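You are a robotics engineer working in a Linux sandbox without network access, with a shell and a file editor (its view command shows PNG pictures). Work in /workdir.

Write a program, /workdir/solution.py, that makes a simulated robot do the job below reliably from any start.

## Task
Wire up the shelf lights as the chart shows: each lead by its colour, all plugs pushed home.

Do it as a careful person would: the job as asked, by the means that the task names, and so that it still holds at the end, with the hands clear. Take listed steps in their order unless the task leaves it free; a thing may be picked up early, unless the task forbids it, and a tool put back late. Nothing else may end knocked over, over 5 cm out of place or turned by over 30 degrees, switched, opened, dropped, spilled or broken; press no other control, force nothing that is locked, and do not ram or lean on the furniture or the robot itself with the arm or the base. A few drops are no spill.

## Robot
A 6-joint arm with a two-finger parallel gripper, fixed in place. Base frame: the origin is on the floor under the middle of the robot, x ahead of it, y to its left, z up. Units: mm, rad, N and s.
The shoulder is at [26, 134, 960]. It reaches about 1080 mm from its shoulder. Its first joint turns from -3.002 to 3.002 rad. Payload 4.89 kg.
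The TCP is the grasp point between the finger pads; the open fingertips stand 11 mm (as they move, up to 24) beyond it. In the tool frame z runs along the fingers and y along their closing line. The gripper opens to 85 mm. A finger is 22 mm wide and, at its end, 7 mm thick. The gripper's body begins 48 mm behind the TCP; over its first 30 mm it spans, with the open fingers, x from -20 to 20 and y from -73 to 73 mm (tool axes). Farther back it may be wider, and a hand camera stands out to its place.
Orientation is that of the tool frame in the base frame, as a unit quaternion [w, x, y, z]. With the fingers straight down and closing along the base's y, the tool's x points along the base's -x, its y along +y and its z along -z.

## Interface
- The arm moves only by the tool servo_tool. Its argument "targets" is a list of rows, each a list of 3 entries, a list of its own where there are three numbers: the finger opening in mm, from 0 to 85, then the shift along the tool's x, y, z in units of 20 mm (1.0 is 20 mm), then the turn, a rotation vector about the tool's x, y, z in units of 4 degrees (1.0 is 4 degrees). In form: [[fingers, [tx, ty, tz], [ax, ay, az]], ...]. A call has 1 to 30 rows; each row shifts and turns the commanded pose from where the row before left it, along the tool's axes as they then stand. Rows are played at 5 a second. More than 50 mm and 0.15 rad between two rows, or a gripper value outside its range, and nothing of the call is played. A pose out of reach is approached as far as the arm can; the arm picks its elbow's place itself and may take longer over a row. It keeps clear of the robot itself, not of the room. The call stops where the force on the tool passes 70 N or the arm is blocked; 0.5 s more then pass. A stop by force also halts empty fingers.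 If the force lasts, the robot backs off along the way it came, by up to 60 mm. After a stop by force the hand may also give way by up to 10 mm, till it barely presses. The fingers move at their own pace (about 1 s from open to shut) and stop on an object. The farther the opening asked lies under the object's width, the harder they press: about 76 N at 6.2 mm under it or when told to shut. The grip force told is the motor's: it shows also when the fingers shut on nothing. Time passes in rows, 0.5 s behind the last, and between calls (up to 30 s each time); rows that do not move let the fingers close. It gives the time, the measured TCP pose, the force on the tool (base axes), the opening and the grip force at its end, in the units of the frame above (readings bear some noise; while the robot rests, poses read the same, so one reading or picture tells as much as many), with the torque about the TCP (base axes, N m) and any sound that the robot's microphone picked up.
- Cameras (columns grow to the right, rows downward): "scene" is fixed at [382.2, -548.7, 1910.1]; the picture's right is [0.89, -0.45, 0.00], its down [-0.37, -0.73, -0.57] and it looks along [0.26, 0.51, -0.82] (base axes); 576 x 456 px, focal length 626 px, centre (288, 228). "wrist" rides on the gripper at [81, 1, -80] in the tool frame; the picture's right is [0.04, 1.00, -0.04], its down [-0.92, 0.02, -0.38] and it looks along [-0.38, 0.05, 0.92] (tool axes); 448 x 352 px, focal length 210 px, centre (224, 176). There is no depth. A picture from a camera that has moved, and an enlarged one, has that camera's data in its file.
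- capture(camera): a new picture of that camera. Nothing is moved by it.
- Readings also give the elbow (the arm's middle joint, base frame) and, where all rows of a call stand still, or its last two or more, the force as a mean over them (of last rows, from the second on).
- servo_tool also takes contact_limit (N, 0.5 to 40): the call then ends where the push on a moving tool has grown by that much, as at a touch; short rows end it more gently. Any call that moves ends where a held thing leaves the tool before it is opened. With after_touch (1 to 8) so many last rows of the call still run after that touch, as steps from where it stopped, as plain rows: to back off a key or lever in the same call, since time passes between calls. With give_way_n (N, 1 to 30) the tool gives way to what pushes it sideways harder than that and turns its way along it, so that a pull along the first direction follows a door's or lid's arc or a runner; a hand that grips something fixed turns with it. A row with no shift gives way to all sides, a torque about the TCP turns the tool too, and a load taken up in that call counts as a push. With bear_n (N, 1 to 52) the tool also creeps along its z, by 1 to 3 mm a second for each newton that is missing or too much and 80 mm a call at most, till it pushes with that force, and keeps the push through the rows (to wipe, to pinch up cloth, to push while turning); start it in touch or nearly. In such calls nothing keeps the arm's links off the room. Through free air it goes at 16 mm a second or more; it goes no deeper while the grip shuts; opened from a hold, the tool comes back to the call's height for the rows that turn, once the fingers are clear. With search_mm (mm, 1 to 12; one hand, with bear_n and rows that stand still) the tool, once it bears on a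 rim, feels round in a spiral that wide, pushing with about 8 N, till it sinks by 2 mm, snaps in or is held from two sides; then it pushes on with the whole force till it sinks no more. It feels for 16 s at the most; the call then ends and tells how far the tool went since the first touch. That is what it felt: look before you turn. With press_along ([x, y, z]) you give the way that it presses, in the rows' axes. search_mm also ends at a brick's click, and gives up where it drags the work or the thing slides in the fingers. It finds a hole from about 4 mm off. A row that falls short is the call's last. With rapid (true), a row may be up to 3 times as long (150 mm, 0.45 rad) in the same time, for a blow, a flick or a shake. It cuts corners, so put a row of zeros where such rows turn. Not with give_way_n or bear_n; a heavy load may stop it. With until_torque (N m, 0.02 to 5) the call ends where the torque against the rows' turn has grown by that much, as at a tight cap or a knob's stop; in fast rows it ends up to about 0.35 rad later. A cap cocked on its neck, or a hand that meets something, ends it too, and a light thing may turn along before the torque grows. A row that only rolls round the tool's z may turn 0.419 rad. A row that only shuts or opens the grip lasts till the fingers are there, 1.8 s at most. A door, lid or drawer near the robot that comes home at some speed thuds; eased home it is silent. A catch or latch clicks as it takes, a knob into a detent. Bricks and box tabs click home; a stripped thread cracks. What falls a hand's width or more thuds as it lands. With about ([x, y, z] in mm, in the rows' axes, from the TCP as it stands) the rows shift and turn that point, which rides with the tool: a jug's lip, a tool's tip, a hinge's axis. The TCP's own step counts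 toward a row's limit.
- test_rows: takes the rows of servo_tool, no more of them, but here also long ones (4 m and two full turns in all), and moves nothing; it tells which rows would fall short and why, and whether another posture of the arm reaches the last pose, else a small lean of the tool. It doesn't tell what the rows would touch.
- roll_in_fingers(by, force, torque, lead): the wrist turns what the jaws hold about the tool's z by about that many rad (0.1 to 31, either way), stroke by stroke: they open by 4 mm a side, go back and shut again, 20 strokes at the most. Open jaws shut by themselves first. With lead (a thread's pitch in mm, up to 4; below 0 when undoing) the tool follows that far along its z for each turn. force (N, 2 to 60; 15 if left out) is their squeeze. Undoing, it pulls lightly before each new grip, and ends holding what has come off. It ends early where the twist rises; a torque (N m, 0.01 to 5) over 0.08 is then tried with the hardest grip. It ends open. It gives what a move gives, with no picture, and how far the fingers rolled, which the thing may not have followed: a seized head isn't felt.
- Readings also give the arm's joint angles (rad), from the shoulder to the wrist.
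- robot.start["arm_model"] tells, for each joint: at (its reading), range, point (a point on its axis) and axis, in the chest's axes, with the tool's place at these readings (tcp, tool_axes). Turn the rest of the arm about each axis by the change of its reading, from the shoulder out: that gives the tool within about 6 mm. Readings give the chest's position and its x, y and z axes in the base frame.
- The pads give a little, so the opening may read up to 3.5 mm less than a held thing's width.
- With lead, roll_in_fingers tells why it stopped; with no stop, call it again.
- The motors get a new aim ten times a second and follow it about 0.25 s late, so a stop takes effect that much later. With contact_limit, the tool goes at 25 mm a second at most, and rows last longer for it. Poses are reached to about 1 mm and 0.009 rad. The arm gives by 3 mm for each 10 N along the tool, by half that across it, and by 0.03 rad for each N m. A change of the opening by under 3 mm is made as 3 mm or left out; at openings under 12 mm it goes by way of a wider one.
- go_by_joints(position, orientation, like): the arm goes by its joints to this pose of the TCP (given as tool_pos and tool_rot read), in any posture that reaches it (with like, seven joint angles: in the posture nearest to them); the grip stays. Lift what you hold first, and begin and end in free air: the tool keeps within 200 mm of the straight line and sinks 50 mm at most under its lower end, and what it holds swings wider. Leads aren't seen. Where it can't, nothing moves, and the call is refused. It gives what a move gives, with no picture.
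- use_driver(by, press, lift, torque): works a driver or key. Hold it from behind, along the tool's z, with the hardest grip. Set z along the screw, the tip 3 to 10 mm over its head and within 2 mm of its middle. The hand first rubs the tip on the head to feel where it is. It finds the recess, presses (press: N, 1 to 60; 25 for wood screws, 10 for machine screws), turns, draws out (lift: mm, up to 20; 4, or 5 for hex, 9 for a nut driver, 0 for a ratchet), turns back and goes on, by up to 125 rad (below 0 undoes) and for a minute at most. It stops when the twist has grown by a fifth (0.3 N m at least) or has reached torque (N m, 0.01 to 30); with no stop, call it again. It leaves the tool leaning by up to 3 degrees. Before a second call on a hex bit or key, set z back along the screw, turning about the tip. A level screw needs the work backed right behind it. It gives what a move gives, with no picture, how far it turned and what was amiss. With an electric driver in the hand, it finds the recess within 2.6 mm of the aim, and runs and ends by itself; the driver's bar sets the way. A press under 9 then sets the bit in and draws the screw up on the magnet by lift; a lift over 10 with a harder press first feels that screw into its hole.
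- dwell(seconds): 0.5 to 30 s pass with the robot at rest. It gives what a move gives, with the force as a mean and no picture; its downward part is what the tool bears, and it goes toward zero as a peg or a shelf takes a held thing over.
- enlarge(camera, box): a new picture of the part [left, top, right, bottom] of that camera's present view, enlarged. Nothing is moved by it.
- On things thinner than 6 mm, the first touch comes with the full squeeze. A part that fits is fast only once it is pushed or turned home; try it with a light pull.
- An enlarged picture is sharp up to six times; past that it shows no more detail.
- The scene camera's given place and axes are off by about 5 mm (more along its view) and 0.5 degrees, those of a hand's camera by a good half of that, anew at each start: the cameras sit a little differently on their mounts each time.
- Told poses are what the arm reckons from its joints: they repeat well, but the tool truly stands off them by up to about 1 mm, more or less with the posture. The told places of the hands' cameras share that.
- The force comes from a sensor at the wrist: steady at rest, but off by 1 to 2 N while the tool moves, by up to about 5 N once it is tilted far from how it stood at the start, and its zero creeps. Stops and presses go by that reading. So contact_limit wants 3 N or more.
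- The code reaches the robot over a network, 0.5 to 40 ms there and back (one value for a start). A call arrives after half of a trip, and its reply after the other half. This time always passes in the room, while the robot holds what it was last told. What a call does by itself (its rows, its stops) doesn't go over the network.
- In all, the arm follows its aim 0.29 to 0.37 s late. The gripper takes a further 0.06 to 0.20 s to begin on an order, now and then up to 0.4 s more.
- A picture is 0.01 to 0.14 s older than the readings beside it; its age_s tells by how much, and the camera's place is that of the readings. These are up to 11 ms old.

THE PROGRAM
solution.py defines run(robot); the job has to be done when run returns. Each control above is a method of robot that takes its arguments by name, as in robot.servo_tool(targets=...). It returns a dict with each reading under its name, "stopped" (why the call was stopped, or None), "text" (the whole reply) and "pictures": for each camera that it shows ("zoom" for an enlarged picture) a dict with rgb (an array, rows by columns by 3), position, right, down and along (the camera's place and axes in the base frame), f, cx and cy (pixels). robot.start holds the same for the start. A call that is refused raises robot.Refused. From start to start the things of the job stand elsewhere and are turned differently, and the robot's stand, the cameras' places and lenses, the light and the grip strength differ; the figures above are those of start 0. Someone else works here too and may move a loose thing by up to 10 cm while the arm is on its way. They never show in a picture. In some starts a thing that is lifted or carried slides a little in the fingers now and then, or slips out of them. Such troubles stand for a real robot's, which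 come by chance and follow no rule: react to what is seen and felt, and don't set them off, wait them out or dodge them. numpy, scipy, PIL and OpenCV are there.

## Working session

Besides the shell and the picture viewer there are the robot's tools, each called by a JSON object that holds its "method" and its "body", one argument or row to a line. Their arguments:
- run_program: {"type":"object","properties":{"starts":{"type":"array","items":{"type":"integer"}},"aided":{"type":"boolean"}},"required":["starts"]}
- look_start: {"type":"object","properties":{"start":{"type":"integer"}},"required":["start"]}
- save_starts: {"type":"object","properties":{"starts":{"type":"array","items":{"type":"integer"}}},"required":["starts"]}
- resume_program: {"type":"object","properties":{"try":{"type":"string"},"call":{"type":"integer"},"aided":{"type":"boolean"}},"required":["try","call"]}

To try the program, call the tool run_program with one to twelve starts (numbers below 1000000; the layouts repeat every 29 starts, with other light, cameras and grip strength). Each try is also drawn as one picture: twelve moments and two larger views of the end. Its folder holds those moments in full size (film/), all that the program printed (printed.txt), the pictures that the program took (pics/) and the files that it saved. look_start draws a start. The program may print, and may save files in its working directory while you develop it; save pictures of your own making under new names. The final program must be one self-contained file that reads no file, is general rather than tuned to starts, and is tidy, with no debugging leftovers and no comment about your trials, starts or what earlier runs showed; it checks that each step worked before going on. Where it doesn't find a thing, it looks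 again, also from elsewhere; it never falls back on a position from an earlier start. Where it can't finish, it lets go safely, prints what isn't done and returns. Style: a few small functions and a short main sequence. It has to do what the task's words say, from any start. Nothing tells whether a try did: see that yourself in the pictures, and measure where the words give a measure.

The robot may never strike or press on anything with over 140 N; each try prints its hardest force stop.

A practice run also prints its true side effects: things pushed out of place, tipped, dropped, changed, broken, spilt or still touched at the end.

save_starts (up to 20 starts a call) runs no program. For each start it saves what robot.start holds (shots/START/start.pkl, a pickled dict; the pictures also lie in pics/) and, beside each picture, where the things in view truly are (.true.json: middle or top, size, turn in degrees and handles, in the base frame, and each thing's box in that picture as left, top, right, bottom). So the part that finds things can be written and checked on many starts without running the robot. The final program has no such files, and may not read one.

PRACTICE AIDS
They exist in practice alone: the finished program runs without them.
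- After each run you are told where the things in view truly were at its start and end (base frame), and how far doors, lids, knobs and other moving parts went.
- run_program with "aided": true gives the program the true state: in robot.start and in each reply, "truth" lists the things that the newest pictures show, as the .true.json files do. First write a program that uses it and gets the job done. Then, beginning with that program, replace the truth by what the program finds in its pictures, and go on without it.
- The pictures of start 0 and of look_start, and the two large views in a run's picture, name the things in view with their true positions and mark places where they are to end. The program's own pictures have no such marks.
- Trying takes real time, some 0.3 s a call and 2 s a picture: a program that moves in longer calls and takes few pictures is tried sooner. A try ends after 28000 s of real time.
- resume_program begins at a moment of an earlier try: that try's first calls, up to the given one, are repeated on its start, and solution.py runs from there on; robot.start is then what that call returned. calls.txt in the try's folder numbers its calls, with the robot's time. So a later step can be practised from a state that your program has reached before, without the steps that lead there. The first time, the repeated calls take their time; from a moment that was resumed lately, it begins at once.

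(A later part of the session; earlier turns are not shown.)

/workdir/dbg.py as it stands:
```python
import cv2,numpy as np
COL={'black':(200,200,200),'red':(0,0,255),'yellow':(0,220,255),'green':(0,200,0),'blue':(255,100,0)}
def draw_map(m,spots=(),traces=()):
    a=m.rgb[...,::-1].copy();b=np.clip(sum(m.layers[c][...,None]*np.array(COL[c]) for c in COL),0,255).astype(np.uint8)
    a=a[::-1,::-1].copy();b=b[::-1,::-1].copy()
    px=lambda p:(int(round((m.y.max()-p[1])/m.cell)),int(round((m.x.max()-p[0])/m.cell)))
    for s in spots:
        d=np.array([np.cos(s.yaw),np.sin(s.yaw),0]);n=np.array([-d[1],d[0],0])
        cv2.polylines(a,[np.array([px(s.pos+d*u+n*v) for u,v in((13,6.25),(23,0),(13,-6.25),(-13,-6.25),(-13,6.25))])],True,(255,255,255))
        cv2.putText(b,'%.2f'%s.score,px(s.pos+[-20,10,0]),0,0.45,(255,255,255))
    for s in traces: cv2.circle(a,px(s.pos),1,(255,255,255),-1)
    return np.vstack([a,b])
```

{"method": "run_program", "body": {
  "starts": [310012,310013,310014,310015,310016,310017,310018,310019,310020,310021,310022,310023]
}}

```text
start 310012: the program ran to its end; ended at 1159 s after 582 calls; force stops 0; side effects: none; picture: runs/051_start310012/film.png
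truly, at the start (base frame, mm): black lead middle [708.0, 91.0, 743.0]; black plug middle [707.0, 232.0, 746.0], turned -109.0 degrees; black plug middle [716.0, -50.0, 745.0], turned 8.0 degrees; red lead middle [654.0, 214.0, 742.0]; red plug middle [655.0, 354.0, 746.0], turned 179.0 degrees; red plug middle [671.0, 79.0, 745.0], turned -9.0 degrees; yellow lead middle [554.0, 576.0, 742.0]; yellow plug middle [557.0, 736.0, 745.0], turned -131.0 degrees; yellow plug middle [540.0, 403.0, 745.0], turned 26.0 degrees; green lead middle [636.0, 336.0, 742.0]; green plug middle [549.0, 517.0, 745.0], turned 41.0 degrees; green plug middle [723.0, 155.0, 745.0], turned 38.0 degrees; blue lead middle [526.0, 441.0, 742.0]; blue plug middle [485.0, 650.0, 745.0], turned -7.0 degrees; blue plug middle [583.0, 243.0, 745.0], turned -18.0 degrees
truly, at the end (base frame, mm): black lead middle [544.0, 699.0, 765.0]; black plug middle [607.0, 748.0, 774.0], turned 101.0 degrees; black plug middle [627.0, 661.0, 774.0], turned -78.0 degrees; red lead middle [578.0, 549.0, 763.0]; red plug middle [636.0, 618.0, 774.0], turned 102.0 degrees; red plug middle [657.0, 528.0, 774.0], turned -88.0 degrees; yellow lead middle [608.0, 370.0, 758.0]; yellow plug middle [668.0, 482.0, 774.0], turned -87.0 degrees; yellow plug middle [712.0, 289.0, 774.0], turned 122.0 degrees; green lead middle [626.0, 299.0, 755.0]; green plug middle [678.0, 441.0, 774.0], turned -71.0 degrees; green plug middle [735.0, 191.0, 774.0], turned -106.0 degrees; blue lead middle [642.0, 228.0, 755.0]; blue plug middle [686.0, 399.0, 774.0], turned -72.0 degrees; blue plug middle [757.0, 94.0, 774.0], turned 146.0 degrees
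The black lead could not be gripped; looking again.
The black lead could not be gripped; looking again.
All ten plugs are home.

start 310013: the program ran to its end; ended at 926 s after 494 calls; force stops 0; side effects: none; picture: runs/051_start310013/film.png
truly, at the start (base frame, mm): black lead middle [518.0, 51.0, 745.0]; black plug middle [493.0, 187.0, 748.0], turned -178.0 degrees; black plug middle [560.0, -74.0, 748.0], turned 0.0 degrees; red lead middle [604.0, 41.0, 745.0]; red plug middle [649.0, 166.0, 748.0], turned -33.0 degrees; red plug middle [650.0, -71.0, 748.0], turned -131.0 degrees; yellow lead middle [526.0, 502.0, 745.0]; yellow plug middle [531.0, 680.0, 748.0], turned 160.0 degrees; yellow plug middle [572.0, 331.0, 748.0], turned -172.0 degrees; green lead middle [600.0, 266.0, 745.0]; green plug middle [582.0, 451.0, 749.0], turned -134.0 degrees; green plug middle [539.0, 96.0, 748.0], turned -35.0 degrees; blue lead middle [454.0, 438.0, 744.0]; blue plug middle [480.0, 639.0, 748.0], turned -2.0 degrees; blue plug middle [539.0, 262.0, 748.0], turned -145.0 degrees
truly, at the end (base frame, mm): black lead middle [538.0, 645.0, 767.0]; black plug middle [603.0, 710.0, 777.0], turned 71.0 degrees; black plug middle [614.0, 621.0, 778.0], turned -63.0 degrees; red lead middle [551.0, 520.0, 769.0]; red plug middle [620.0, 578.0, 777.0], turned -62.0 degrees; red plug middle [632.0, 487.0, 777.0], turned -80.0 degrees; yellow lead middle [567.0, 329.0, 762.0]; yellow plug middle [638.0, 439.0, 777.0], turned -86.0 degrees; yellow plug middle [663.0, 243.0, 777.0], turned 67.0 degrees; green lead middle [579.0, 262.0, 760.0]; green plug middle [643.0, 398.0, 778.0], turned -146.0 degrees; green plug middle [675.0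, 144.0, 777.0], turned 93.0 degrees; blue lead middle [587.0, 188.0, 758.0]; blue plug middle [648.0, 355.0, 777.0], turned -75.0 degrees; blue plug middle [688.0, 45.0, 777.0], turned -131.0 degrees; wiring chart middle [906.0, 471.0, 867.0], turned -67.0 degrees
All ten plugs are home.

start 310014: the program ran to its end; ended at 1110 s after 557 calls; force stops 0; side effects: none; picture: runs/051_start310014/film.png
truly, at the start (base frame, mm): black lead middle [523.0, 44.0, 747.0]; black plug middle [513.0, 180.0, 750.0], turned 4.0 degrees; black plug middle [483.0, -86.0, 750.0], turned 147.0 degrees; red lead middle [624.0, 202.0, 747.0]; red plug middle [644.0, 340.0, 750.0], turned 1.0 degrees; red plug middle [586.0, 69.0, 750.0], turned 172.0 degrees; yellow lead middle [629.0, 618.0, 748.0]; yellow plug middle [587.0, 794.0, 750.0], turned 20.0 degrees; yellow plug middle [660.0, 439.0, 750.0], turned -179.0 degrees; green lead middle [564.0, 335.0, 746.0]; green plug middle [552.0, 523.0, 750.0], turned -19.0 degrees; green plug middle [560.0, 151.0, 750.0], turned 155.0 degrees; blue lead middle [630.0, 467.0, 746.0]; blue plug middle [665.0, 685.0, 750.0], turned 172.0 degrees; blue plug middle [619.0, 248.0, 750.0], turned 2.0 degrees
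truly, at the end (base frame, mm): black lead middle [596.0, 702.0, 767.0]; black plug middle [669.0, 736.0, 779.0], turned 87.0 degrees; black plug middle [666.0, 649.0, 779.0], turned 99.0 degrees; red lead middle [587.0, 562.0, 769.0]; red plug middle [664.0, 603.0, 779.0], turned 41.0 degrees; red plug middle [662.0, 514.0, 779.0], turned -93.0 degrees; yellow lead middle [573.0, 366.0, 764.0]; yellow plug middle [661.0, 465.0, 779.0], turned -90.0 degrees; yellow plug middle [655.0, 266.0, 779.0], turned 113.0 degrees; green lead middle [573.0, 297.0, 760.0]; green plug middle [659.0, 421.0, 779.0], turned -91.0 degrees; green plug middle [652.0, 166.0, 779.0], turned -103.0 degrees; blue lead middle [571.0, 225.0, 762.0]; blue plug middle [658.0, 378.0, 779.0], turned -91.0 degrees; blue plug middle [649.0, 66.0, 779.0], turned -107.0 degrees; wiring chart middle [896.0, 419.0, 886.0], turned -92.0 degrees
All ten plugs are home.

start 310015: the program ran to its end; ended at 1080 s after 561 calls; force stops 0; side effects: none; picture: runs/051_start310015/film.png
truly, at the start (base frame, mm): black lead middle [560.0, -9.0, 741.0]; black plug middle [557.0, 131.0, 744.0], turned 69.0 degrees; black plug middle [559.0, -149.0, 744.0], turned 5.0 degrees; red lead middle [641.0, 123.0, 741.0]; red plug middle [679.0, 257.0, 744.0], turned -19.0 degrees; red plug middle [634.0, -15.0, 744.0], turned 171.0 degrees; yellow lead middle [615.0, 529.0, 740.0]; yellow plug middle [649.0, 688.0, 744.0], turned -48.0 degrees; yellow plug middle [665.0, 361.0, 744.0], turned -169.0 degrees; green lead middle [588.0, 246.0, 742.0]; green plug middle [618.0, 443.0, 744.0], turned -5.0 degrees; green plug middle [537.0, 55.0, 745.0], turned -99.0 degrees; blue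 lead middle [567.0, 470.0, 740.0]; blue plug middle [577.0, 689.0, 744.0], turned 4.0 degrees; blue plug middle [531.0, 254.0, 744.0], turned 171.0 degrees
truly, at the end (base frame, mm): black lead middle [632.0, 588.0, 764.0]; black plug middle [705.0, 639.0, 772.0], turned 88.0 degrees; black plug middle [708.0, 548.0, 772.0], turned -40.0 degrees; red lead middle [637.0, 452.0, 765.0]; red plug middle [709.0, 506.0, 772.0], turned -77.0 degrees; red plug middle [713.0, 411.0, 772.0], turned -82.0 degrees; yellow lead middle [634.0, 260.0, 758.0]; yellow plug middle [714.0, 365.0, 772.0], turned -97.0 degrees; yellow plug middle [721.0, 167.0, 772.0], turned -81.0 degrees; green lead middle [638.0, 195.0, 755.0]; green plug middle [716.0, 324.0, 772.0], turned -103.0 degrees; green plug middle [724.0, 68.0, 772.0], turned 110.0 degrees; blue lead middle [642.0, 125.0, 754.0]; blue plug middle [717.0, 283.0, 772.0], turned -90.0 degrees; blue plug middle [728.0, -32.0, 772.0], turned -97.0 degrees; wiring chart middle [979.0, 371.0, 860.0], turned -92.0 degrees
All ten plugs are home.

start 310016: the program ran to its end; ended at 1282 s after 639 calls; force stops 0; side effects: none; picture: runs/051_start310016/film.png
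truly, at the start (base frame, mm): black lead middle [699.0, -109.0, 738.0]; black plug middle [732.0, 14.0, 739.0], turned 176.0 degrees; black plug middle [593.0, -183.0, 740.0], turned -129.0 degrees; red lead middle [707.0, -83.0, 738.0]; red plug middle [756.0, 47.0, 739.0], turned -14.0 degrees; red plug middle [658.0, -206.0, 739.0], turned -173.0 degrees; yellow lead middle [810.0, 314.0, 736.0]; yellow plug middle [849.0, 488.0, 739.0], turned -17.0 degrees; yellow plug middle [759.0, 141.0, 739.0], turned 158.0 degrees; green lead middle [707.0, 219.0, 736.0]; green plug middle [694.0, 409.0, 739.0], turned 19.0 degrees; green plug middle [620.0, 69.0, 739.0], turned -52.0 degrees; blue lead middle [758.0, 418.0, 737.0]; blue plug middle [782.0, 608.0, 739.0], turned 33.0 degrees; blue plug middle [658.0, 233.0, 739.0], turned 179.0 degrees
truly, at the end (base frame, mm): black lead middle [819.0, 509.0, 755.0]; black plug middle [903.0, 536.0, 768.0], turned 74.0 degrees; black plug middle [880.0, 450.0, 768.0], turned -105.0 degrees; red lead middle [803.0, 357.0, 757.0]; red plug middle [868.0, 406.0, 768.0], turned 68.0 degrees; red plug middle [846.0, 319.0, 768.0], turned -101.0 degrees; yellow lead middle [727.0, 196.0, 751.0]; yellow plug middle [833.0, 272.0, 768.0], turned -105.0 degrees; yellow plug middle [782.0, 81.0, 768.0], turned -107.0 degrees; green lead middle [711.0, 135.0, 751.0]; green plug middle [822.0, 231.0, 768.0], turned -94.0 degrees; green plug middle [757.0, -16.0, 768.0], turned 155.0 degrees; blue lead middle [695.0, 59.0, 752.0]; blue plug middle [812.0, 190.0, 768.0], turned 77.0 degrees; blue plug middle [731.0, -112.0, 768.0], turned 62.0 degrees
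The red lead could not be gripped; looking again.
The red lead could not be gripped; looking again.
All ten plugs are home.

start 310017: the program ran to its end; ended at 1209 s after 599 calls; force stops 1, the hardest at 70 N; side effects: none; picture: runs/051_start310017/film.png
truly, at the start (base frame, mm): black lead middle [749.0, -123.0, 735.0]; black plug middle [677.0, -18.0, 738.0], turned -129.0 degrees; black plug middle [736.0, -252.0, 738.0], turned -27.0 degrees; red lead middle [799.0, -138.0, 735.0]; red plug middle [769.0, -1.0, 738.0], turned 11.0 degrees; red plug middle [859.0, -260.0, 738.0], turned -146.0 degrees; yellow lead middle [791.0, 427.0, 735.0]; yellow plug middle [817.0, 598.0, 738.0], turned -2.0 degrees; yellow plug middle [824.0, 265.0, 739.0], turned -47.0 degrees; green lead middle [757.0, 284.0, 737.0]; green plug middle [734.0, 472.0, 739.0], turned -82.0 degrees; green plug middle [708.0, 94.0, 738.0], turned -14.0 degrees; blue lead middle [807.0, 317.0, 735.0]; blue plug middle [830.0, 534.0, 738.0], turned -9.0 degrees; blue plug middle [818.0, 100.0, 738.0], turned -5.0 degrees
truly, at the end (base frame, mm): black lead middle [809.0, 489.0, 758.0]; black plug middle [889.0, 529.0, 766.0], turned 81.0 degrees; black plug middle [877.0, 440.0, 767.0], turned -90.0 degrees; red lead middle [790.0, 356.0, 757.0]; red plug middle [871.0, 398.0, 766.0], turned -42.0 degrees; red plug middle [858.0, 304.0, 767.0], turned -98.0 degrees; yellow lead middle [758.0, 175.0, 755.0]; yellow plug middle [852.0, 258.0, 766.0], turned 85.0 degrees; yellow plug middle [826.0, 62.0, 767.0], turned 158.0 degrees; green lead middle [748.0, 99.0, 750.0]; green plug middle [847.0, 218.0, 767.0], turned -158.0 degrees; green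 plug middle [813.0, -37.0, 766.0], turned -172.0 degrees; blue lead middle [741.0, 30.0, 751.0]; blue plug middle [841.0, 177.0, 766.0], turned -94.0 degrees; blue plug middle [799.0, -136.0, 766.0], turned -112.0 degrees; wiring chart middle [1111.0, 211.0, 859.0], turned -94.0 degrees
The green lead could not be gripped; looking again.
All ten plugs are home.

start 310018: the program ran to its end; ended at 1347 s after 721 calls; force stops 0; side effects: none; picture: runs/051_start310018/film.png
truly, at the start (base frame, mm): black lead middle [529.0, 34.0, 750.0]; black plug middle [510.0, 168.0, 754.0], turned 179.0 degrees; black plug middle [584.0, -79.0, 753.0], turned 7.0 degrees; red lead middle [642.0, 206.0, 752.0]; red plug middle [557.0, 310.0, 754.0], turned 37.0 degrees; red plug middle [659.0, 75.0, 753.0], turned -12.0 degrees; yellow lead middle [537.0, 581.0, 750.0]; yellow plug middle [554.0, 760.0, 753.0], turned 163.0 degrees; yellow plug middle [543.0, 401.0, 753.0], turned 7.0 degrees; green lead middle [616.0, 276.0, 750.0]; green plug middle [621.0, 470.0, 753.0], turned -11.0 degrees; green plug middle [577.0, 96.0, 753.0], turned 135.0 degrees; blue lead middle [467.0, 542.0, 750.0]; blue plug middle [444.0, 763.0, 753.0], turned 11.0 degrees; blue plug middle [494.0, 323.0, 753.0], turned 179.0 degrees
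truly, at the end (base frame, mm): black lead middle [518.0, 644.0, 772.0]; black plug middle [580.0, 713.0, 783.0], turned 89.0 degrees; black plug middle [595.0, 627.0, 783.0], turned 89.0 degrees; red lead middle [537.0, 519.0, 772.0]; red plug middle [602.0, 583.0, 783.0], turned -68.0 degrees; red plug middle [618.0, 494.0, 783.0], turned -78.0 degrees; yellow lead middle [560.0, 333.0, 766.0]; yellow plug middle [626.0, 446.0, 783.0], turned -78.0 degrees; yellow plug middle [660.0, 250.0, 783.0], turned 122.0 degrees; green lead middle [618.0, 89.0, 759.0]; green plug middle [679.0, 174.0, 754.0], turned -177.0 degrees; green plug middle [676.0, 151.0, 783.0], turned -75.0 degrees; blue lead middle [619.0, 169.0, 777.0]; blue plug middle [641.0, 359.0, 783.0], turned -78.0 degrees; blue plug middle [693.0, 52.0, 783.0], turned 33.0 degrees
The green lead caught on something; looking again.
The green lead caught on something; looking again.
The green lead caught on something; looking again.
Not done: a plug has not snapped home on these leads: green.

start 310019: the program ran to its end; ended at 1230 s after 602 calls; force stops 0; side effects: none; picture: runs/051_start310019/film.png
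truly, at the start (base frame, mm): black lead middle [686.0, 258.0, 735.0]; black plug middle [669.0, 396.0, 738.0], turned -177.0 degrees; black plug middle [724.0, 132.0, 738.0], turned 23.0 degrees; red lead middle [639.0, 211.0, 735.0]; red plug middle [637.0, 350.0, 738.0], turned -166.0 degrees; red plug middle [641.0, 72.0, 738.0], turned 20.0 degrees; yellow lead middle [595.0, 678.0, 734.0]; yellow plug middle [590.0, 857.0, 738.0], turned 60.0 degrees; yellow plug middle [627.0, 501.0, 738.0], turned 15.0 degrees; green lead middle [674.0, 454.0, 734.0]; green plug middle [642.0, 652.0, 738.0], turned 12.0 degrees; green plug middle [717.0, 258.0, 738.0], turned -176.0 degrees; blue lead middle [540.0, 587.0, 734.0]; blue plug middle [498.0, 785.0, 738.0], turned 44.0 degrees; blue plug middle [534.0, 379.0, 738.0], turned -147.0 degrees
truly, at the end (base frame, mm): black lead middle [580.0, 746.0, 758.0]; black plug middle [644.0, 808.0, 767.0], turned 95.0 degrees; black plug middle [657.0, 720.0, 767.0], turned -79.0 degrees; red lead middle [597.0, 605.0, 762.0]; red plug middle [662.0, 675.0, 767.0], turned 59.0 degrees; red plug middle [674.0, 585.0, 767.0], turned -74.0 degrees; yellow lead middle [609.0, 428.0, 752.0]; yellow plug middle [679.0, 538.0, 767.0], turned -86.0 degrees; yellow plug middle [706.0, 341.0, 767.0], turned 112.0 degrees; green lead middle [619.0, 360.0, 747.0]; green plug middle [718.0, 242.0, 767.0], turned 72.0 degrees; green plug middle [686.0, 496.0, 767.0], turned 98.0 degrees; blue lead middle [653.0, 317.0, 752.0]; blue plug middle [690.0, 453.0, 766.0], turned 31.0 degrees; blue plug middle [731.0, 143.0, 767.0], turned -104.0 degrees
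The green lead caught on something; looking again.
The green lead caught on something; looking again.
The green lead caught on something; looking again.
The green lead could not be gripped; looking again.
The green lead could not be gripped; looking again.
All ten plugs are home.

start 310020: the program ran to its end; ended at 1344 s after 696 calls; force stops 0; side effects: none; picture: runs/051_start310020/film.png
truly, at the start (base frame, mm): black lead middle [524.0, 32.0, 747.0]; black plug middle [513.0, 173.0, 750.0], turned 9.0 degrees; black plug middle [533.0, -109.0, 750.0], turned 9.0 degrees; red lead middle [564.0, 16.0, 747.0]; red plug middle [594.0, 142.0, 750.0], turned -31.0 degrees; red plug middle [631.0, -77.0, 750.0], turned -120.0 degrees; yellow lead middle [503.0, 505.0, 748.0]; yellow plug middle [483.0, 675.0, 750.0], turned -149.0 degrees; yellow plug middle [553.0, 336.0, 750.0], turned 6.0 degrees; green lead middle [534.0, 258.0, 747.0]; green plug middle [512.0, 456.0, 750.0], turned 9.0 degrees; green plug middle [489.0, 81.0, 750.0], turned -89.0 degrees; blue lead middle [482.0, 505.0, 747.0]; blue plug middle [462.0, 726.0, 750.0], turned 10.0 degrees; blue plug middle [506.0, 286.0, 750.0], turned 165.0 degrees
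truly, at the end (base frame, mm): black lead middle [522.0, 620.0, 771.0]; black plug middle [590.0, 670.0, 779.0], turned -98.0 degrees; black plug middle [601.0, 581.0, 779.0], turned -79.0 degrees; red lead middle [550.0, 489.0, 774.0]; red plug middle [606.0, 538.0, 779.0], turned -24.0 degrees; red plug middle [617.0, 447.0, 780.0], turned -81.0 degrees; yellow lead middle [552.0, 290.0, 764.0]; yellow plug middle [623.0, 399.0, 779.0], turned -83.0 degrees; yellow plug middle [647.0, 202.0, 779.0], turned 51.0 degrees; green lead middle [561.0, 221.0, 761.0]; green plug middle [629.0, 357.0, 779.0], turned -86.0 degrees; green plug middle [660.0, 103.0, 779.0], turned 69.0 degrees; blue lead middle [571.0, 149.0, 760.0]; blue plug middle [634.0, 314.0, 779.0], turned -1.0 degrees; blue plug middle [672.0, 4.0, 779.0], turned -119.0 degrees
The red lead could not be gripped; looking again.
The red lead could not be gripped; looking again.
The red lead could not be gripped; looking again.
The red lead could not be gripped; looking again.
All ten plugs are home.

start 310021: the program ran to its end; ended at 950 s after 480 calls; force stops 0; side effects: none; picture: runs/051_start310021/film.png
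truly, at the start (base frame, mm): black lead middle [544.0, 52.0, 751.0]; black plug middle [507.0, 187.0, 754.0], turned -166.0 degrees; black plug middle [563.0, -87.0, 754.0], turned 10.0 degrees; red lead middle [621.0, 80.0, 751.0]; red plug middle [575.0, 209.0, 754.0], turned -168.0 degrees; red plug middle [640.0, -48.0, 754.0], turned -23.0 degrees; yellow lead middle [670.0, 455.0, 751.0]; yellow plug middle [643.0, 631.0, 754.0], turned 16.0 degrees; yellow plug middle [680.0, 280.0, 754.0], turned -172.0 degrees; green lead middle [610.0, 221.0, 752.0]; green plug middle [570.0, 413.0, 754.0], turned 35.0 degrees; green plug middle [660.0, 38.0, 754.0], turned -129.0 degrees; blue lead middle [546.0, 500.0, 750.0]; blue plug middle [564.0, 720.0, 754.0], turned 1.0 degrees; blue plug middle [531.0, 280.0, 754.0], turned 160.0 degrees
truly, at the end (base frame, mm): black lead middle [632.0, 612.0, 774.0]; black plug middle [710.0, 656.0, 783.0], turned 84.0 degrees; black plug middle [705.0, 567.0, 783.0], turned -70.0 degrees; red lead middle [629.0, 466.0, 777.0]; red plug middle [702.0, 523.0, 783.0], turned 62.0 degrees; red plug middle [697.0, 431.0, 783.0], turned 86.0 degrees; yellow lead middle [605.0, 293.0, 769.0]; yellow plug middle [694.0, 383.0, 783.0], turned -93.0 degrees; yellow plug middle [682.0, 185.0, 783.0], turned -114.0 degrees; green lead middle [602.0, 221.0, 764.0]; green plug middle [692.0, 341.0, 783.0], turned 83.0 degrees; green plug middle [677.0, 86.0, 783.0], turned 84.0 degrees; blue lead middle [598.0, 147.0, 765.0]; blue plug middle [689.0, 299.0, 783.0], turned -89.0 degrees; blue plug middle [671.0, -14.0, 783.0], turned -180.0 degrees; wiring chart middle [944.0, 419.0, 878.0], turned -84.0 degrees
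All ten plugs are home.

start 310022: the program ran to its end; ended at 971 s after 483 calls; force stops 0; side effects: none; picture: runs/051_start310022/film.png
truly, at the start (base frame, mm): black lead middle [483.0, 157.0, 750.0]; black plug middle [445.0, 292.0, 753.0], turned 34.0 degrees; black plug middle [523.0, 26.0, 753.0], turned 47.0 degrees; red lead middle [594.0, 261.0, 750.0]; red plug middle [576.0, 401.0, 753.0], turned 13.0 degrees; red plug middle [606.0, 121.0, 753.0], turned 172.0 degrees; yellow lead middle [509.0, 579.0, 751.0]; yellow plug middle [510.0, 755.0, 753.0], turned -2.0 degrees; yellow plug middle [576.0, 431.0, 753.0], turned 36.0 degrees; green lead middle [534.0, 389.0, 750.0]; green plug middle [501.0, 588.0, 753.0], turned -174.0 degrees; green plug middle [568.0, 191.0, 753.0], turned -178.0 degrees; blue lead middle [411.0, 666.0, 750.0]; blue plug middle [353.0, 869.0, 753.0], turned -1.0 degrees; blue plug middle [504.0, 472.0, 753.0], turned 16.0 degrees
truly, at the end (base frame, mm): black lead middle [436.0, 761.0, 771.0]; black plug middle [501.0, 815.0, 782.0], turned 98.0 degrees; black plug middle [521.0, 729.0, 782.0], turned -81.0 degrees; red lead middle [467.0, 622.0, 774.0]; red plug middle [530.0, 686.0, 782.0], turned -62.0 degrees; red plug middle [550.0, 596.0, 782.0], turned -76.0 degrees; yellow lead middle [505.0, 426.0, 768.0]; yellow plug middle [561.0, 549.0, 782.0], turned -76.0 degrees; yellow plug middle [604.0, 356.0, 782.0], turned 103.0 degrees; green lead middle [516.0, 367.0, 764.0]; green plug middle [570.0, 508.0, 782.0], turned -90.0 degrees; green plug middle [625.0, 258.0, 782.0], turned 115.0 degrees; blue lead middle [534.0, 296.0, 763.0]; blue plug middle [579.0, 466.0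, 782.0], turned -72.0 degrees; blue plug middle [647.0, 161.0, 782.0], turned 137.0 degrees; wiring chart middle [810.0, 542.0, 883.0], turned -81.0 degrees
All ten plugs are home.

start 310023: the program ran to its end; ended at 991 s after 514 calls; force stops 0; side effects: none; picture: runs/051_start310023/film.png
truly, at the start (base frame, mm): black lead middle [552.0, 4.0, 736.0]; black plug middle [518.0, 138.0, 740.0], turned -167.0 degrees; black plug middle [543.0, -135.0, 740.0], turned -12.0 degrees; red lead middle [612.0, -21.0, 736.0]; red plug middle [610.0, 118.0, 740.0], turned -170.0 degrees; red plug middle [581.0, -158.0, 740.0], turned -13.0 degrees; yellow lead middle [546.0, 407.0, 736.0]; yellow plug middle [610.0, 562.0, 740.0], turned -45.0 degrees; yellow plug middle [591.0, 257.0, 740.0], turned 49.0 degrees; green lead middle [461.0, 292.0, 736.0]; green plug middle [470.0, 473.0, 740.0], turned -21.0 degrees; green plug middle [566.0, 135.0, 740.0], turned -133.0 degrees; blue lead middle [565.0, 482.0, 737.0]; blue plug middle [508.0, 693.0, 740.0], turned -156.0 degrees; blue plug middle [614.0, 268.0, 740.0], turned 17.0 degrees
truly, at the end (base frame, mm): black lead middle [549.0, 555.0, 761.0]; black plug middle [622.0, 609.0, 769.0], turned -157.0 degrees; black plug middle [626.0, 521.0, 769.0], turned -86.0 degrees; red lead middle [556.0, 428.0, 757.0]; red plug middle [629.0, 476.0, 768.0], turned 62.0 degrees; red plug middle [634.0, 386.0, 769.0], turned -86.0 degrees; yellow lead middle [561.0, 226.0, 754.0]; yellow plug middle [637.0, 337.0, 769.0], turned -95.0 degrees; yellow plug middle [648.0, 139.0, 769.0], turned 75.0 degrees; green lead middle [564.0, 165.0, 750.0]; green plug middle [639.0, 294.0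, 769.0], turned -123.0 degrees; green plug middle [653.0, 39.0, 768.0], turned -116.0 degrees; blue lead middle [567.0, 89.0, 751.0]; blue plug middle [641.0, 251.0, 768.0], turned -81.0 degrees; blue plug middle [659.0, -60.0, 768.0], turned 158.0 degrees; wiring chart middle [909.0, 285.0, 857.0], turned -96.0 degrees
All ten plugs are home.
```

View /workdir/runs/051_start310018/film.png

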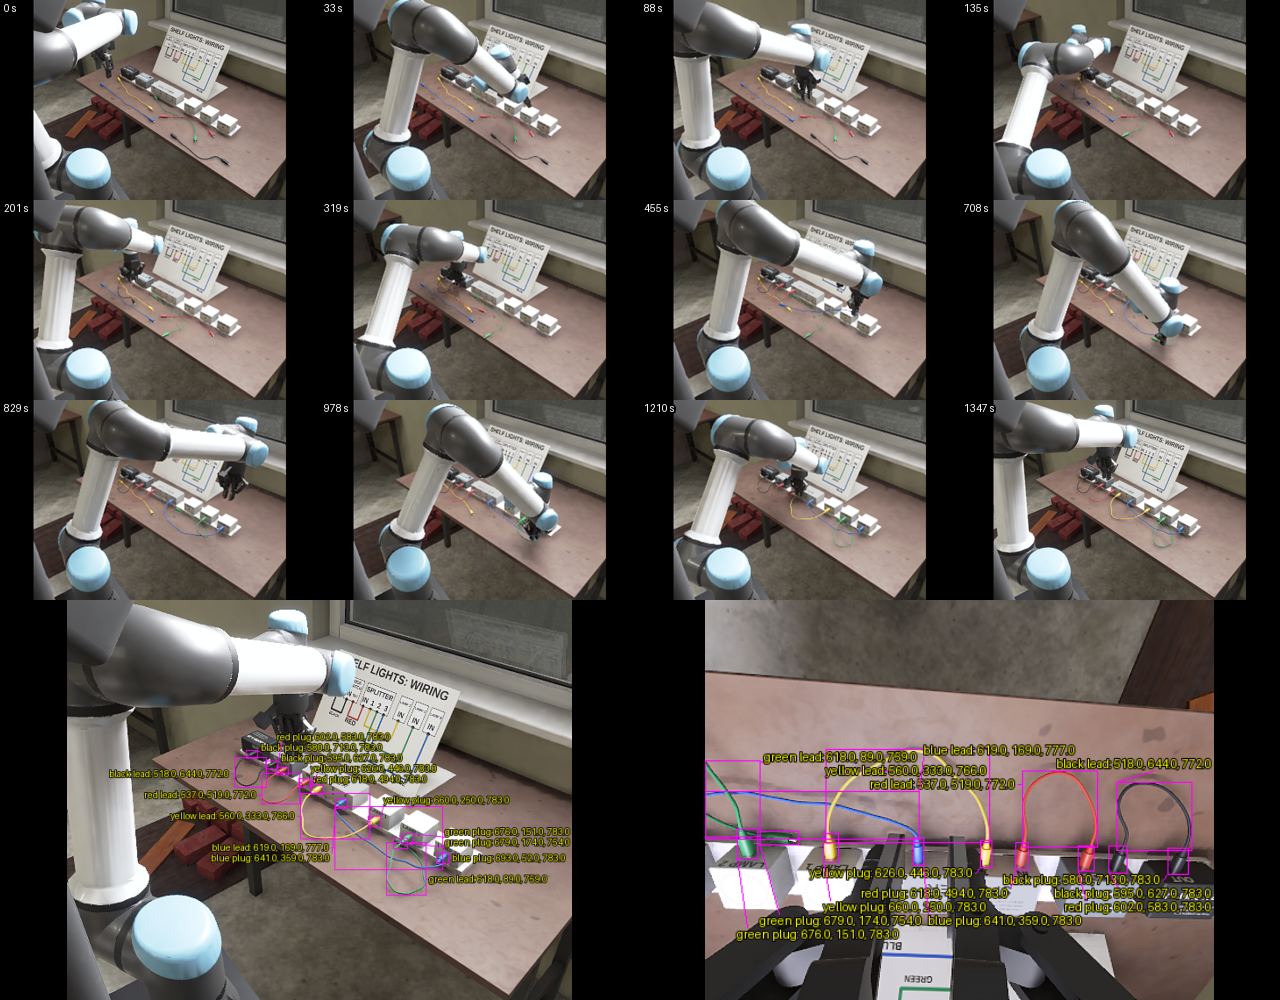

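```bash
cd /workdir && ls && cat build.sh && ls src && head -20 runs/051_start310018/calls.txt && ls runs/051_start310018/pics | wc -l && ls runs/051_start310018/pics | head -10; grep -n -i "force" runs/051_start310017/calls.txt | head
```

```text
bk.py
bk2.py
bk3.py
bk4.py
build.sh
cl.py
cl2.py
cl3.py
dbg.py
e1.py
ed.py
ev.py
final_v10.py
harness_2003.py
hs.py
hx.py
hx.txt
jaw.pkl
jaw.py
land.py
lib0.py
mont.py
mp.py
ov.py
ov2.py
pics
runs
shots
sm.py
solution.py
src
src_v1
src_v10
src_v2
src_v3
src_v4
src_v5
src_v6
src_v7
src_v8
src_v9
st.py
start0
t1.py
t2.py
t3.py
t4.py
t5.py
t6.py
t7.py
t8.py
tc.py
te.py
tow.pkl
tow.py
tow2.py
tow3.py
v
x1.py
xs.py
#!/bin/bash
cd /workdir
if [ "$1" = final ]; then cat src/[a-e]_*.py | grep -v '#DEV' > solution.py; else cat src/[a-e]_*.py dbg.py src/z_dev.py > solution.py; fi
python3 -c "import solution"
a_base.py
b_survey.py
c_see.py
d_plan.py
e_act.py
x_exp.py
z_dev.py
1 3.5 s servo_tool
2 3.5 s enlarge
3 3.5 s enlarge
4 5.4 s servo_tool
5 5.4 s enlarge
6 5.4 s enlarge
7 8.1 s servo_tool
8 8.1 s enlarge
9 8.1 s enlarge
10 10.6 s servo_tool
11 10.6 s enlarge
12 10.7 s enlarge
13 10.7 s enlarge
14 10.8 s enlarge
15 10.8 s enlarge
16 13.9 s servo_tool
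17 13.9 s enlarge
18 13.9 s enlarge
19 14.0 s enlarge
20 16.5 s servo_tool
446
000_scene.json
000_scene.png
000_wrist.json
000_wrist.png
002_zoom.json
002_zoom.png
003_zoom.json
003_zoom.png
006_zoom.json
006_zoom.png
```

```bash
cd /workdir && cat mont.py | head -60; cat hx.py; cat src/z_dev.py; cat dbg.py; grep -n DEV src/[a-e]*.py; ls runs/051_start310018/pics | grep png | tr '\n' ' '
```

```text
import sys, cv2, numpy as np
def mont(files, out, cols, scale=1.0):
    ims=[cv2.imread(f) if isinstance(f,str) else f for f in files]
    ims=[cv2.resize(i,None,fx=scale,fy=scale,interpolation=cv2.INTER_CUBIC if scale>1 else cv2.INTER_AREA) for i in ims]
    h=max(i.shape[0] for i in ims); w=max(i.shape[1] for i in ims)
    rows=(len(ims)+cols-1)//cols
    M=np.zeros((rows*h,cols*w,3),np.uint8)
    for k,i in enumerate(ims):
        M[(k//cols)*h:(k//cols)*h+i.shape[0],(k%cols)*w:(k%cols)*w+i.shape[1]]=i
    cv2.imwrite(out,M)
if __name__=='__main__':
    mont(sys.argv[4:],sys.argv[1],int(sys.argv[2]),float(sys.argv[3]))
import pickle,glob
def harness(pk,index,body):
    d=pickle.load(open(pk,'rb'))
    s=open('hx.txt').read()%(d['pos'].tolist(),d['axes'].tolist(),d['held'].tolist(),index)+body
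    open('solution.py','w').write(''.join(open(f).read() for f in sorted(glob.glob('src/[a-e]_*.py')))+"_n=[0]\nnp.set_printoptions(precision=1, suppress=True, linewidth=200, legacy='1.25')\n"+s)

def resume(R,step,body='    wire_up(bench)\n',steps=60):
    d=pickle.load(open('%s/s%02d.pkl'%(R,step),'rb')); print('call',d['call'])
    src=''.join(open(f).read() for f in sorted(glob.glob('src/[a-e]_*.py'))).replace('    feel_table(bench, bench.overview())\n','').replace('range(MOST_ROUNDS)','range(%d)'%steps)
    open('solution.py','w').write(src+"""
def run(robot):
    import pickle
    d=pickle.loads(%r)
    arm=Arm.__new__(Arm); arm.robot,arm.opening,arm.reply,arm.heard_snap=robot,OPENING,robot.start,False
    arm.shoulder,arm.origin,arm.frame=d['shoulder'],d['origin'],d['frame']; arm.note(robot.start)
    camera=Camera.__new__(Camera); camera.robot,camera.arm,camera.error,camera.mount,camera.size=robot,arm,d['error'],View(**d['mount']),np.array([448,352])
    bench=Bench.__new__(Bench); bench.__dict__.update(d['bench'],arm=arm,camera=camera,tried=[],misses=0)
"""%pickle.dumps(d)+body+"    show('over', bench.overview(), []); print(bench.plugged,bench.snapped)\n"+open('dbg.py').read()+open('src/z_dev.py').read())


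np.set_printoptions(precision=1, suppress=True, linewidth=200, legacy='1.25')
_n = [0]
def keep(bench, step):
    import pickle
    a, c = bench.arm, bench.camera
    pickle.dump(dict(origin=a.origin, frame=a.frame, shoulder=a.shoulder, mount=vars(replace(c.mount, rgb=None)), error=c.error, call=_W[0].n,
                     bench={k: v for k, v in vars(bench).items() if k not in ('arm', 'camera', 'tried')}), open('s%02d.pkl' % step, 'wb'))
_W = [None]
def show(name, seen, spots, grip=None):
    _n[0] += 1
    cv2.imwrite('d%03d_%s.jpg' % (_n[0], name), draw_map(seen, spots, [grip.spot] if grip else []))
def snap_hand(bench, held, name):
    _n[0] += 1
    v = bench.camera.zoom(bench.camera.pixels(bench.arm.pos + bench.arm.axes @ held), 4)
    cv2.imwrite('d%03d_%s.png' % (_n[0], name), v.rgb[..., ::-1])
    import pickle
    pickle.dump(dict(view=vars(v), pos=bench.arm.pos, axes=bench.arm.axes, held=held, angles=bench.arm.angles, width=bench.arm.width), open('d%03d_%s.pkl' % (_n[0], name), 'wb'))
_run = run
_print = print
def run(robot):
    global print
    log = open('log.txt', 'w', buffering=1)
    lines = []
    def print(*a, **k):
        _print(*a, **k, file=log); lines.append(' '.join(map(str, a)))
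    class W:
        start = robot.start; Refused = robot.Refused; n = 0
        def __getattr__(s, name):
            def f(**k):
                r = getattr(robot, name)(**k); W.n += 1
                ex = [l for l in r['text'].split('\n') if l.startswith('heard') or 'short' in l]
                if name == 'servo_tool' and (r['stopped'] and (k.get('contact_limit') in (None, 5, 6) or 'as much as was asked' not in r['stopped']) or (ex and ex != ['heard: snap'])):
                    print('   [call %d t %.0f %s %s F %s w %s]' % (W.n, r['time'], (r['stopped'] or '')[:110], ex, r['wrist_force'], r['grip_width']))
                return r
            return f
    _W[0] = W
    _run(W())
    _print(lines[-1], 'failed steps', sum('FAILED' in l for l in lines), 'aside', sum('aside' in l for l in lines))
import cv2,numpy as np
COL={'black':(200,200,200),'red':(0,0,255),'yellow':(0,220,255),'green':(0,200,0),'blue':(255,100,0)}
def draw_map(m,spots=(),traces=()):
    a=m.rgb[...,::-1].copy();b=np.clip(sum(m.layers[c][...,None]*np.array(COL[c]) for c in COL),0,255).astype(np.uint8)
    a=a[::-1,::-1].copy();b=b[::-1,::-1].copy()
    px=lambda p:(int(round((m.y.max()-p[1])/m.cell)),int(round((m.x.max()-p[0])/m.cell)))
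    for s in spots:
        d=np.array([np.cos(s.yaw),np.sin(s.yaw),0]);n=np.array([-d[1],d[0],0])
        cv2.polylines(a,[np.array([px(s.pos+d*u+n*v) for u,v in((13,6.25),(23,0),(13,-6.25),(-13,-6.25),(-13,6.25))])],True,(255,255,255))
        cv2.putText(b,'%.2f'%s.score,px(s.pos+[-20,10,0]),0,0.45,(255,255,255))
    for s in traces: cv2.circle(a,px(s.pos),1,(255,255,255),-1)
    return np.vstack([a,b])
src/b_survey.py:127:    print('\nBA',fit.x[:6],counts,len(good)-good.sum(),np.median(abs(fit.fun[:2*len(good)])),abs(fit.x[6:]).reshape(-1,3).max(0)) #DEV
src/c_see.py:64:        self.rgb = np.zeros(self.grid.shape, np.uint8) #DEV
src/c_see.py:73:        self.rgb[nearer] = rgb[nearer] #DEV
src/d_plan.py:214:            print('   closer', spot.pos.round(), round(spot.score, 2), round(behind)) #DEV
src/d_plan.py:248:    print('   tail aim', seen.grid[best], score[best].round(), 'end', end) #DEV
src/e_act.py:36:    print('table', tip_height(arm).round(1), 'edge', bench.edge) #DEV
src/e_act.py:55:    show('close', seen, spots) #DEV
src/e_act.py:73:    print('   touch', height.round(1), 'off', (arm.pos - grip.pos).round(1), end=' ') #DEV
src/e_act.py:77:    print('force', arm.reply['gripper_force'], 'width', arm.width) #DEV
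src/e_act.py:105:    if route: print('   aside', route[-1][0], np.round(route[-1][1][0] - grip.angles[0] + grip.spot.yaw, 2), 'hangs' * bool(route[0][0][2] > 50), 'hoist' * (len(route) > 2)) #DEV
src/e_act.py:128:            print('      press', arm.heard_snap, round(gap_to(bench, index, held), 1), arm.force.round(1), arm.width, round(arm.angles[1], 2)) #DEV
src/e_act.py:146:    print('   push snap', arm.heard_snap, round(gap_to(bench, index, held), 1), arm.force.round(1), arm.width) #DEV
src/e_act.py:149:        print('   search snap', arm.heard_snap, round(gap_to(bench, index, held), 1), arm.force.round(1), arm.width, arm.reply['stopped']) #DEV
src/e_act.py:166:    snap_hand(bench, held, 'before') #DEV
src/e_act.py:168:        snap_hand(bench, held, 'failed') #DEV
src/e_act.py:186:    show('seat', seen, [plug]) #DEV
src/e_act.py:187:    print('   seat', index, (plug.pos - middle).round(1), round(plug.yaw, 2), round(plug.score, 2)) #DEV
src/e_act.py:202:    print('   again', index, arm.width) #DEV
src/e_act.py:203:    snap_hand(bench, held, 'again') #DEV
src/e_act.py:206:    snap_hand(bench, held, 'again') #DEV
src/e_act.py:226:    print('   recheck', grip and (grip.spot.pos.round(1), np.round(grip.angles, 2), round(grip.spot.score, 2), grip.firm)) #DEV
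src/e_act.py:228:    if held is not None: snap_hand(bench, held, 'taken') #DEV
src/e_act.py:237:        print('   FAILED', trouble) #DEV
src/e_act.py:245:        keep(bench, _) #DEV
src/e_act.py:248:        show('over', seen, sum((find_plugs(seen, c) for c in LEADS), []), grip) #DEV
src/e_act.py:249:        print(_, 't', bench.arm.reply['time'], grip and (grip.colour, grip.spot.pos.round(), round(grip.spot.yaw, 2), round(grip.behind), grip.firm, round(grip.cost, 1))) #DEV
src/e_act.py:275:    show('over', bench.overview(), []) #DEV
000_scene.png 000_wrist.png 002_zoom.png 003_zoom.png 006_zoom.png 007_zoom.png 009_zoom.png 010_zoom.png 013_zoom.png 014_zoom.png 015_zoom.png 016_zoom.png 017_zoom.png 019_zoom.png 020_zoom.png 021_zoom.png 024_zoom.png 025_zoom.png 026_zoom.png 027_zoom.png 029_zoom.png 030_zoom.png 031_zoom.png 032_zoom.png 035_zoom.png 036_zoom.png 037_zoom.png 038_zoom.png 040_zoom.png 041_zoom.png 042_zoom.png 043_zoom.png 046_zoom.png 047_zoom.png 048_zoom.png 049_zoom.png 052_zoom.png 053_zoom.png 054_zoom.png 056_zoom.png 057_zoom.png 058_zoom.png 061_zoom.png 062_zoom.png 067_zoom.png 069_zoom.png 072_zoom.png 074_zoom.png 076_zoom.png 086_zoom.png 089_zoom.png 091_zoom.png 093_zoom.png 097_zoom.png 127_zoom.png 132_zoom.png 134_zoom.png 136_zoom.png 138_zoom.png 142_zoom.png 156_zoom.png 158_zoom.png 161_zoom.png 163_zoom.png 167_zoom.png 184_zoom.png 189_zoom.png 191_zoom.png 193_zoom.png 195_zoom.png 199_zoom.png 222_zoom.png 226_zoom.png 228_zoom.png 230_zoom.png 232_zoom.png 236_zoom.png 256_zoom.png 260_zoom.png 262_zoom.png 264_zoom.png 266_zoom.png 270_zoom.png 291_zoom.png 295_zoom.png 297_zoom.png 299_zoom.png 301_zoom.png 304_zoom.png 318_zoom.png 320_zoom.png 322_zoom.png 324_zoom.png 327_zoom.png 344_zoom.png 348_zoom.png 351_zoom.png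 353_zoom.png 355_zoom.png 358_zoom.png 371_zoom.png 373_zoom.png 375_zoom.png 377_zoom.png 380_zoom.png 393_zoom.png 395_zoom.png 397_zoom.png 399_zoom.png 402_zoom.png 414_zoom.png 416_zoom.png 418_zoom.png 420_zoom.png 424_zoom.png 440_zoom.png 444_zoom.png 447_zoom.png 449_zoom.png 451_zoom.png 454_zoom.png 457_zoom.png 459_zoom.png 461_zoom.png 463_zoom.png 465_zoom.png 467_zoom.png 469_zoom.png 471_zoom.png 474_zoom.png 477_zoom.png 490_zoom.png 492_zoom.png 495_zoom.png 497_zoom.png 499_zoom.png 501_zoom.png 503_zoom.png 505_zoom.png 507_zoom.png 510_zoom.png 526_zoom.png 528_zoom.png 530_zoom.png 532_zoom.png 534_zoom.png 536_zoom.png 538_zoom.png 540_zoom.png 542_zoom.png 545_zoom.png 565_zoom.png 567_zoom.png 569_zoom.png 571_zoom.png 574_zoom.png 577_zoom.png 579_zoom.png 581_zoom.png 583_zoom.png 585_zoom.png 589_zoom.png 591_zoom.png 593_zoom.png 595_zoom.png 597_zoom.png 600_zoom.png 604_zoom.png 624_zoom.png 628_zoom.png 630_zoom.png 632_zoom.png 634_zoom.png 637_zoom.png 640_zoom.png 642_zoom.png 645_zoom.png 647_zoom.png 649_zoom.png 652_zoom.png 654_zoom.png 656_zoom.png 658_zoom.png 660_zoom.png 663_zoom.png 667_zoom.png 683_zoom.png 687_zoom.png 689_zoom.png 691_zoom.png 693_zoom.png 695_zoom.png 698_zoom.png 700_zoom.png 702_zoom.png 704_zoom.png 706_zoom.png 709_zoom.png 711_zoom.png 713_zoom.png 715_zoom.png 717_zoom.png 720_zoom.png 725_zoom.png 729_zoom.png 731_zoom.png 735_zoom.png 737_zoom.png 741_zoom.png 745_zoom.png 749_zoom.png 753_zoom.png 756_zoom.png 758_zoom.png 760_zoom.png 762_zoom.png 764_zoom.png 767_zoom.png 769_zoom.png 771_zoom.png 773_zoom.png 775_zoom.png 778_zoom.png 
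```

```bash
cd /workdir && awk '$2>560' runs/051_start310018/calls.txt | awk '{printf "%s:%s:%s ", $1,$2,substr($4,1,1); for(i=5;i<=NF;i++) printf "%s_", $i; printf " "}' | fold -w 200 | head -60; grep -v -E "^[0-9]+ [0-9.]+ s (servo_tool|enlarge)$" runs/051_start310017/calls.txt | head -60
```

```text
289:561.7:s  290:562.6:s  291:565.7:s  292:567.9:s  293:569.1:s  294:574.0:s  295:575.7:s  296:577.3:s  297:579.2:s  298:583.9:s  299:587.8:s  300:587.8:e  301:588.7:s  302:589.8:s  303:595.2:s  304:5
95.2:e  305:597.9:s  306:597.9:e  307:600.2:s  308:600.2:e  309:602.6:s  310:602.6:e  311:605.6:s  312:607.2:s  313:607.2:e  314:608.6:s  315:611.5:s  316:614.7:s  317:616.4:s  318:618.3:s  319:622.7:
s  320:624.8:s  321:626.2:s  322:632.0:s  323:633.0:s  324:635.7:s  325:635.7:e  326:638.1:s  327:638.1:e  328:640.5:s  329:640.5:e  330:643.1:s  331:643.1:e  332:647.4:s  333:649.0:s  334:649.0:e  33
5:650.4:s  336:653.2:s  337:656.4:s  338:658.1:s  339:660.0:s  340:663.2:s  341:665.3:s  342:666.8:s  343:672.5:s  344:673.6:s  345:676.2:s  346:676.2:e  347:678.8:s  348:678.8:e  349:681.2:s  350:681
.2:e  351:683.8:s  352:683.8:e  353:687.8:s  354:689.5:s  355:689.5:e  356:690.8:s  357:693.7:s  358:697.0:s  359:698.8:s  360:700.2:s  361:708.1:s  362:709.7:s  363:711.4:s  364:717.1:s  365:721.2:s 
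 366:721.2:e  367:723.6:s  368:723.6:e  369:726.0:s  370:726.0:e  371:728.6:s  372:728.6:e  373:736.0:s  374:737.8:s  375:739.5:s  376:739.5:e  377:740.8:s  378:743.7:s  379:747.0:s  380:748.6:s  381:
750.9:s  382:751.8:s  383:757.6:s  384:759.8:s  385:761.1:s  386:766.2:s  387:767.8:s  388:769.9:s  389:774.6:s  390:778.5:s  391:778.5:e  392:779.4:s  393:780.5:s  394:785.0:s  395:785.0:e  396:787.4
:s  397:787.4:e  398:789.8:s  399:789.8:e  400:792.4:s  401:792.4:e  402:795.6:s  403:797.3:s  404:797.3:e  405:799.1:s  406:802.2:s  407:802.2:e  408:804.5:s  409:804.6:e  410:806.9:s  411:807.0:e  4
12:809.5:s  413:809.6:e  414:812.1:s  415:812.1:e  416:821.5:s  417:821.5:e  418:824.1:s  419:824.1:e  420:826.5:s  421:826.5:e  422:828.9:s  423:828.9:e  424:832.8:s  425:834.5:s  426:834.5:e  427:83
6.0:s  428:838.9:s  429:842.1:s  430:843.8:s  431:845.4:s  432:849.1:s  433:850.6:s  434:852.3:s  435:855.1:s  436:857.2:s  437:867.1:s  438:869.8:s  439:869.8:e  440:872.1:s  441:872.1:e  442:874.5:s
  443:874.5:e  444:877.1:s  445:877.1:e  446:879.4:s  447:879.4:e  448:882.0:s  449:882.0:e  450:884.6:s  451:884.6:e  452:887.0:s  453:887.0:e  454:889.4:s  455:889.4:e  456:893.6:s  457:895.3:s  458
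:895.3:e  459:896.6:s  460:899.5:s  461:902.8:s  462:904.6:s  463:906.0:s  464:908.6:s  465:910.0:s  466:911.6:s  467:913.8:s  468:915.9:s  469:917.7:s  470:919.2:s  471:928.8:s  472:931.5:s  473:931.
5:e  474:933.9:s  475:933.9:e  476:936.3:s  477:936.3:e  478:938.9:s  479:938.9:e  480:941.2:s  481:941.2:e  482:943.8:s  483:943.8:e  484:946.4:s  485:946.4:e  486:948.8:s  487:948.8:e  488:951.2:s  
489:951.2:e  490:956.2:s  491:957.9:s  492:957.9:e  493:959.2:s  494:962.1:s  495:965.3:s  496:967.2:s  497:968.5:s  498:973.0:s  499:974.7:s  500:976.5:s  501:978.1:s  502:979.5:s  503:980.8:s  504:9
81.9:s  505:983.4:s  506:985.0:s  507:987.2:s  508:988.4:s  509:998.2:s  510:1001.7:s  511:1001.7:e  512:1004.1:s  513:1004.1:e  514:1006.5:s  515:1006.5:e  516:1009.1:s  517:1009.1:e  518:1013.3:s  5
19:1015.0:s  520:1015.0:e  521:1016.7:s  522:1018.8:s  523:1018.8:e  524:1021.2:s  525:1021.2:e  526:1023.6:s  527:1023.6:e  528:1026.0:s  529:1026.0:e  530:1028.5:s  531:1028.5:e  532:1033.3:s  533:1
034.9:s  534:1035.0:e  535:1037.4:s  536:1037.4:e  537:1039.7:s  538:1039.8:e  539:1042.1:s  540:1042.1:e  541:1044.9:s  542:1044.9:e  543:1049.1:s  544:1050.8:s  545:1050.8:e  546:1052.6:s  547:1057.
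8:s  548:1059.5:s  549:1059.5:e  550:1060.8:s  551:1063.7:s  552:1067.0:s  553:1068.7:s  554:1071.0:s  555:1071.9:s  556:1076.8:s  557:1085.7:s  558:1089.4:s  559:1097.3:s  560:1099.5:s  561:1100.7:s 
 562:1105.8:s  563:1107.5:s  564:1109.1:s  565:1111.0:s  566:1115.7:s  567:1119.6:s  568:1119.6:e  569:1120.5:s  570:1121.6:s  571:1126.6:s  572:1126.6:e  573:1129.0:s  574:1129.0:e  575:1131.4:s  576
:1131.4:e  577:1134.0:s  578:1134.0:e  579:1138.2:s  580:1139.9:s  581:1139.9:e  582:1141.7:s  583:1143.8:s  584:1143.8:e  585:1146.2:s  586:1146.2:e  587:1148.5:s  588:1148.6:e  589:1151.0:s  590:115
1.0:e  591:1153.5:s  592:1153.5:e  593:1158.2:s  594:1159.9:s  595:1159.9:e  596:1162.2:s  597:1162.3:e  598:1164.6:s  599:1164.7:e  600:1167.0:s  601:1167.0:e  602:1169.6:s  603:1169.6:e  604:1173.9:
s  605:1175.5:s  606:1175.5:e  607:1177.3:s  608:1181.2:s  609:1182.9:s  610:1182.9:e  611:1184.2:s  612:1187.1:s  613:1190.4:s  614:1192.3:s  615:1194.5:s  616:1195.4:s  617:1197.7:s  618:1199.9:s  6
19:1201.1:s  620:1206.2:s  621:1207.9:s  622:1209.8:s  623:1214.5:s  624:1218.3:s  625:1218.3:e  626:1219.2:s  627:1220.3:s  628:1225.4:s  629:1225.4:e  630:1228.0:s  631:1228.0:e  632:1230.4:s  633:1
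230.4:e  634:1232.8:s  635:1232.8:e  636:1234.8:s  637:1234.8:e  638:1236.3:s  639:1238.4:s  640:1238.4:e  641:1240.8:s  642:1240.8:e  643:1243.2:s  644:1243.2:e  645:1245.5:s  646:1245.5:e  647:1248.
1:s  648:1248.1:e  649:1252.8:s  650:1254.4:s  651:1254.5:e  652:1256.6:s  653:1256.6:e  654:1259.0:s  655:1259.0:e  656:1261.4:s  657:1261.4:e  658:1264.0:s  659:1264.0:e  660:1268.2:s  661:1269.9:s 
 662:1269.9:e  663:1271.4:s  664:1277.9:s  665:1279.3:s  666:1279.3:e  667:1280.5:s  668:1281.7:s  669:1283.2:s  670:1283.2:e  671:1284.7:s  672:1284.7:e  673:1285.8:s  674:1287.1:s  675:1288.5:s  676
:1288.5:e  677:1290.0:s  678:1290.1:e  679:1291.2:s  680:1292.4:s  681:1293.9:s  682:1293.9:e  683:1295.0:s  684:1296.3:s  685:1297.7:s  686:1297.7:e  687:1298.8:s  688:1300.1:s  689:1301.6:s  690:130
1.6:e  691:1302.7:s  692:1304.0:s  693:1305.4:s  694:1305.4:e  695:1306.5:s  696:1311.2:s  697:1311.2:e  698:1313.6:s  699:1313.6:e  700:1316.0:s  701:1316.0:e  702:1318.6:s  703:1318.6:e  704:1321.2:
s  705:1321.2:e  706:1325.8:s  707:1327.5:s  708:1327.5:e  709:1329.6:s  710:1329.6:e  711:1332.0:s  712:1332.0:e  713:1334.4:s  714:1334.4:e  715:1337.0:s  716:1337.0:e  717:1341.2:s  718:1342.9:s  7
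19:1342.9:e  720:1344.4:s  721:1347.3:s  
```

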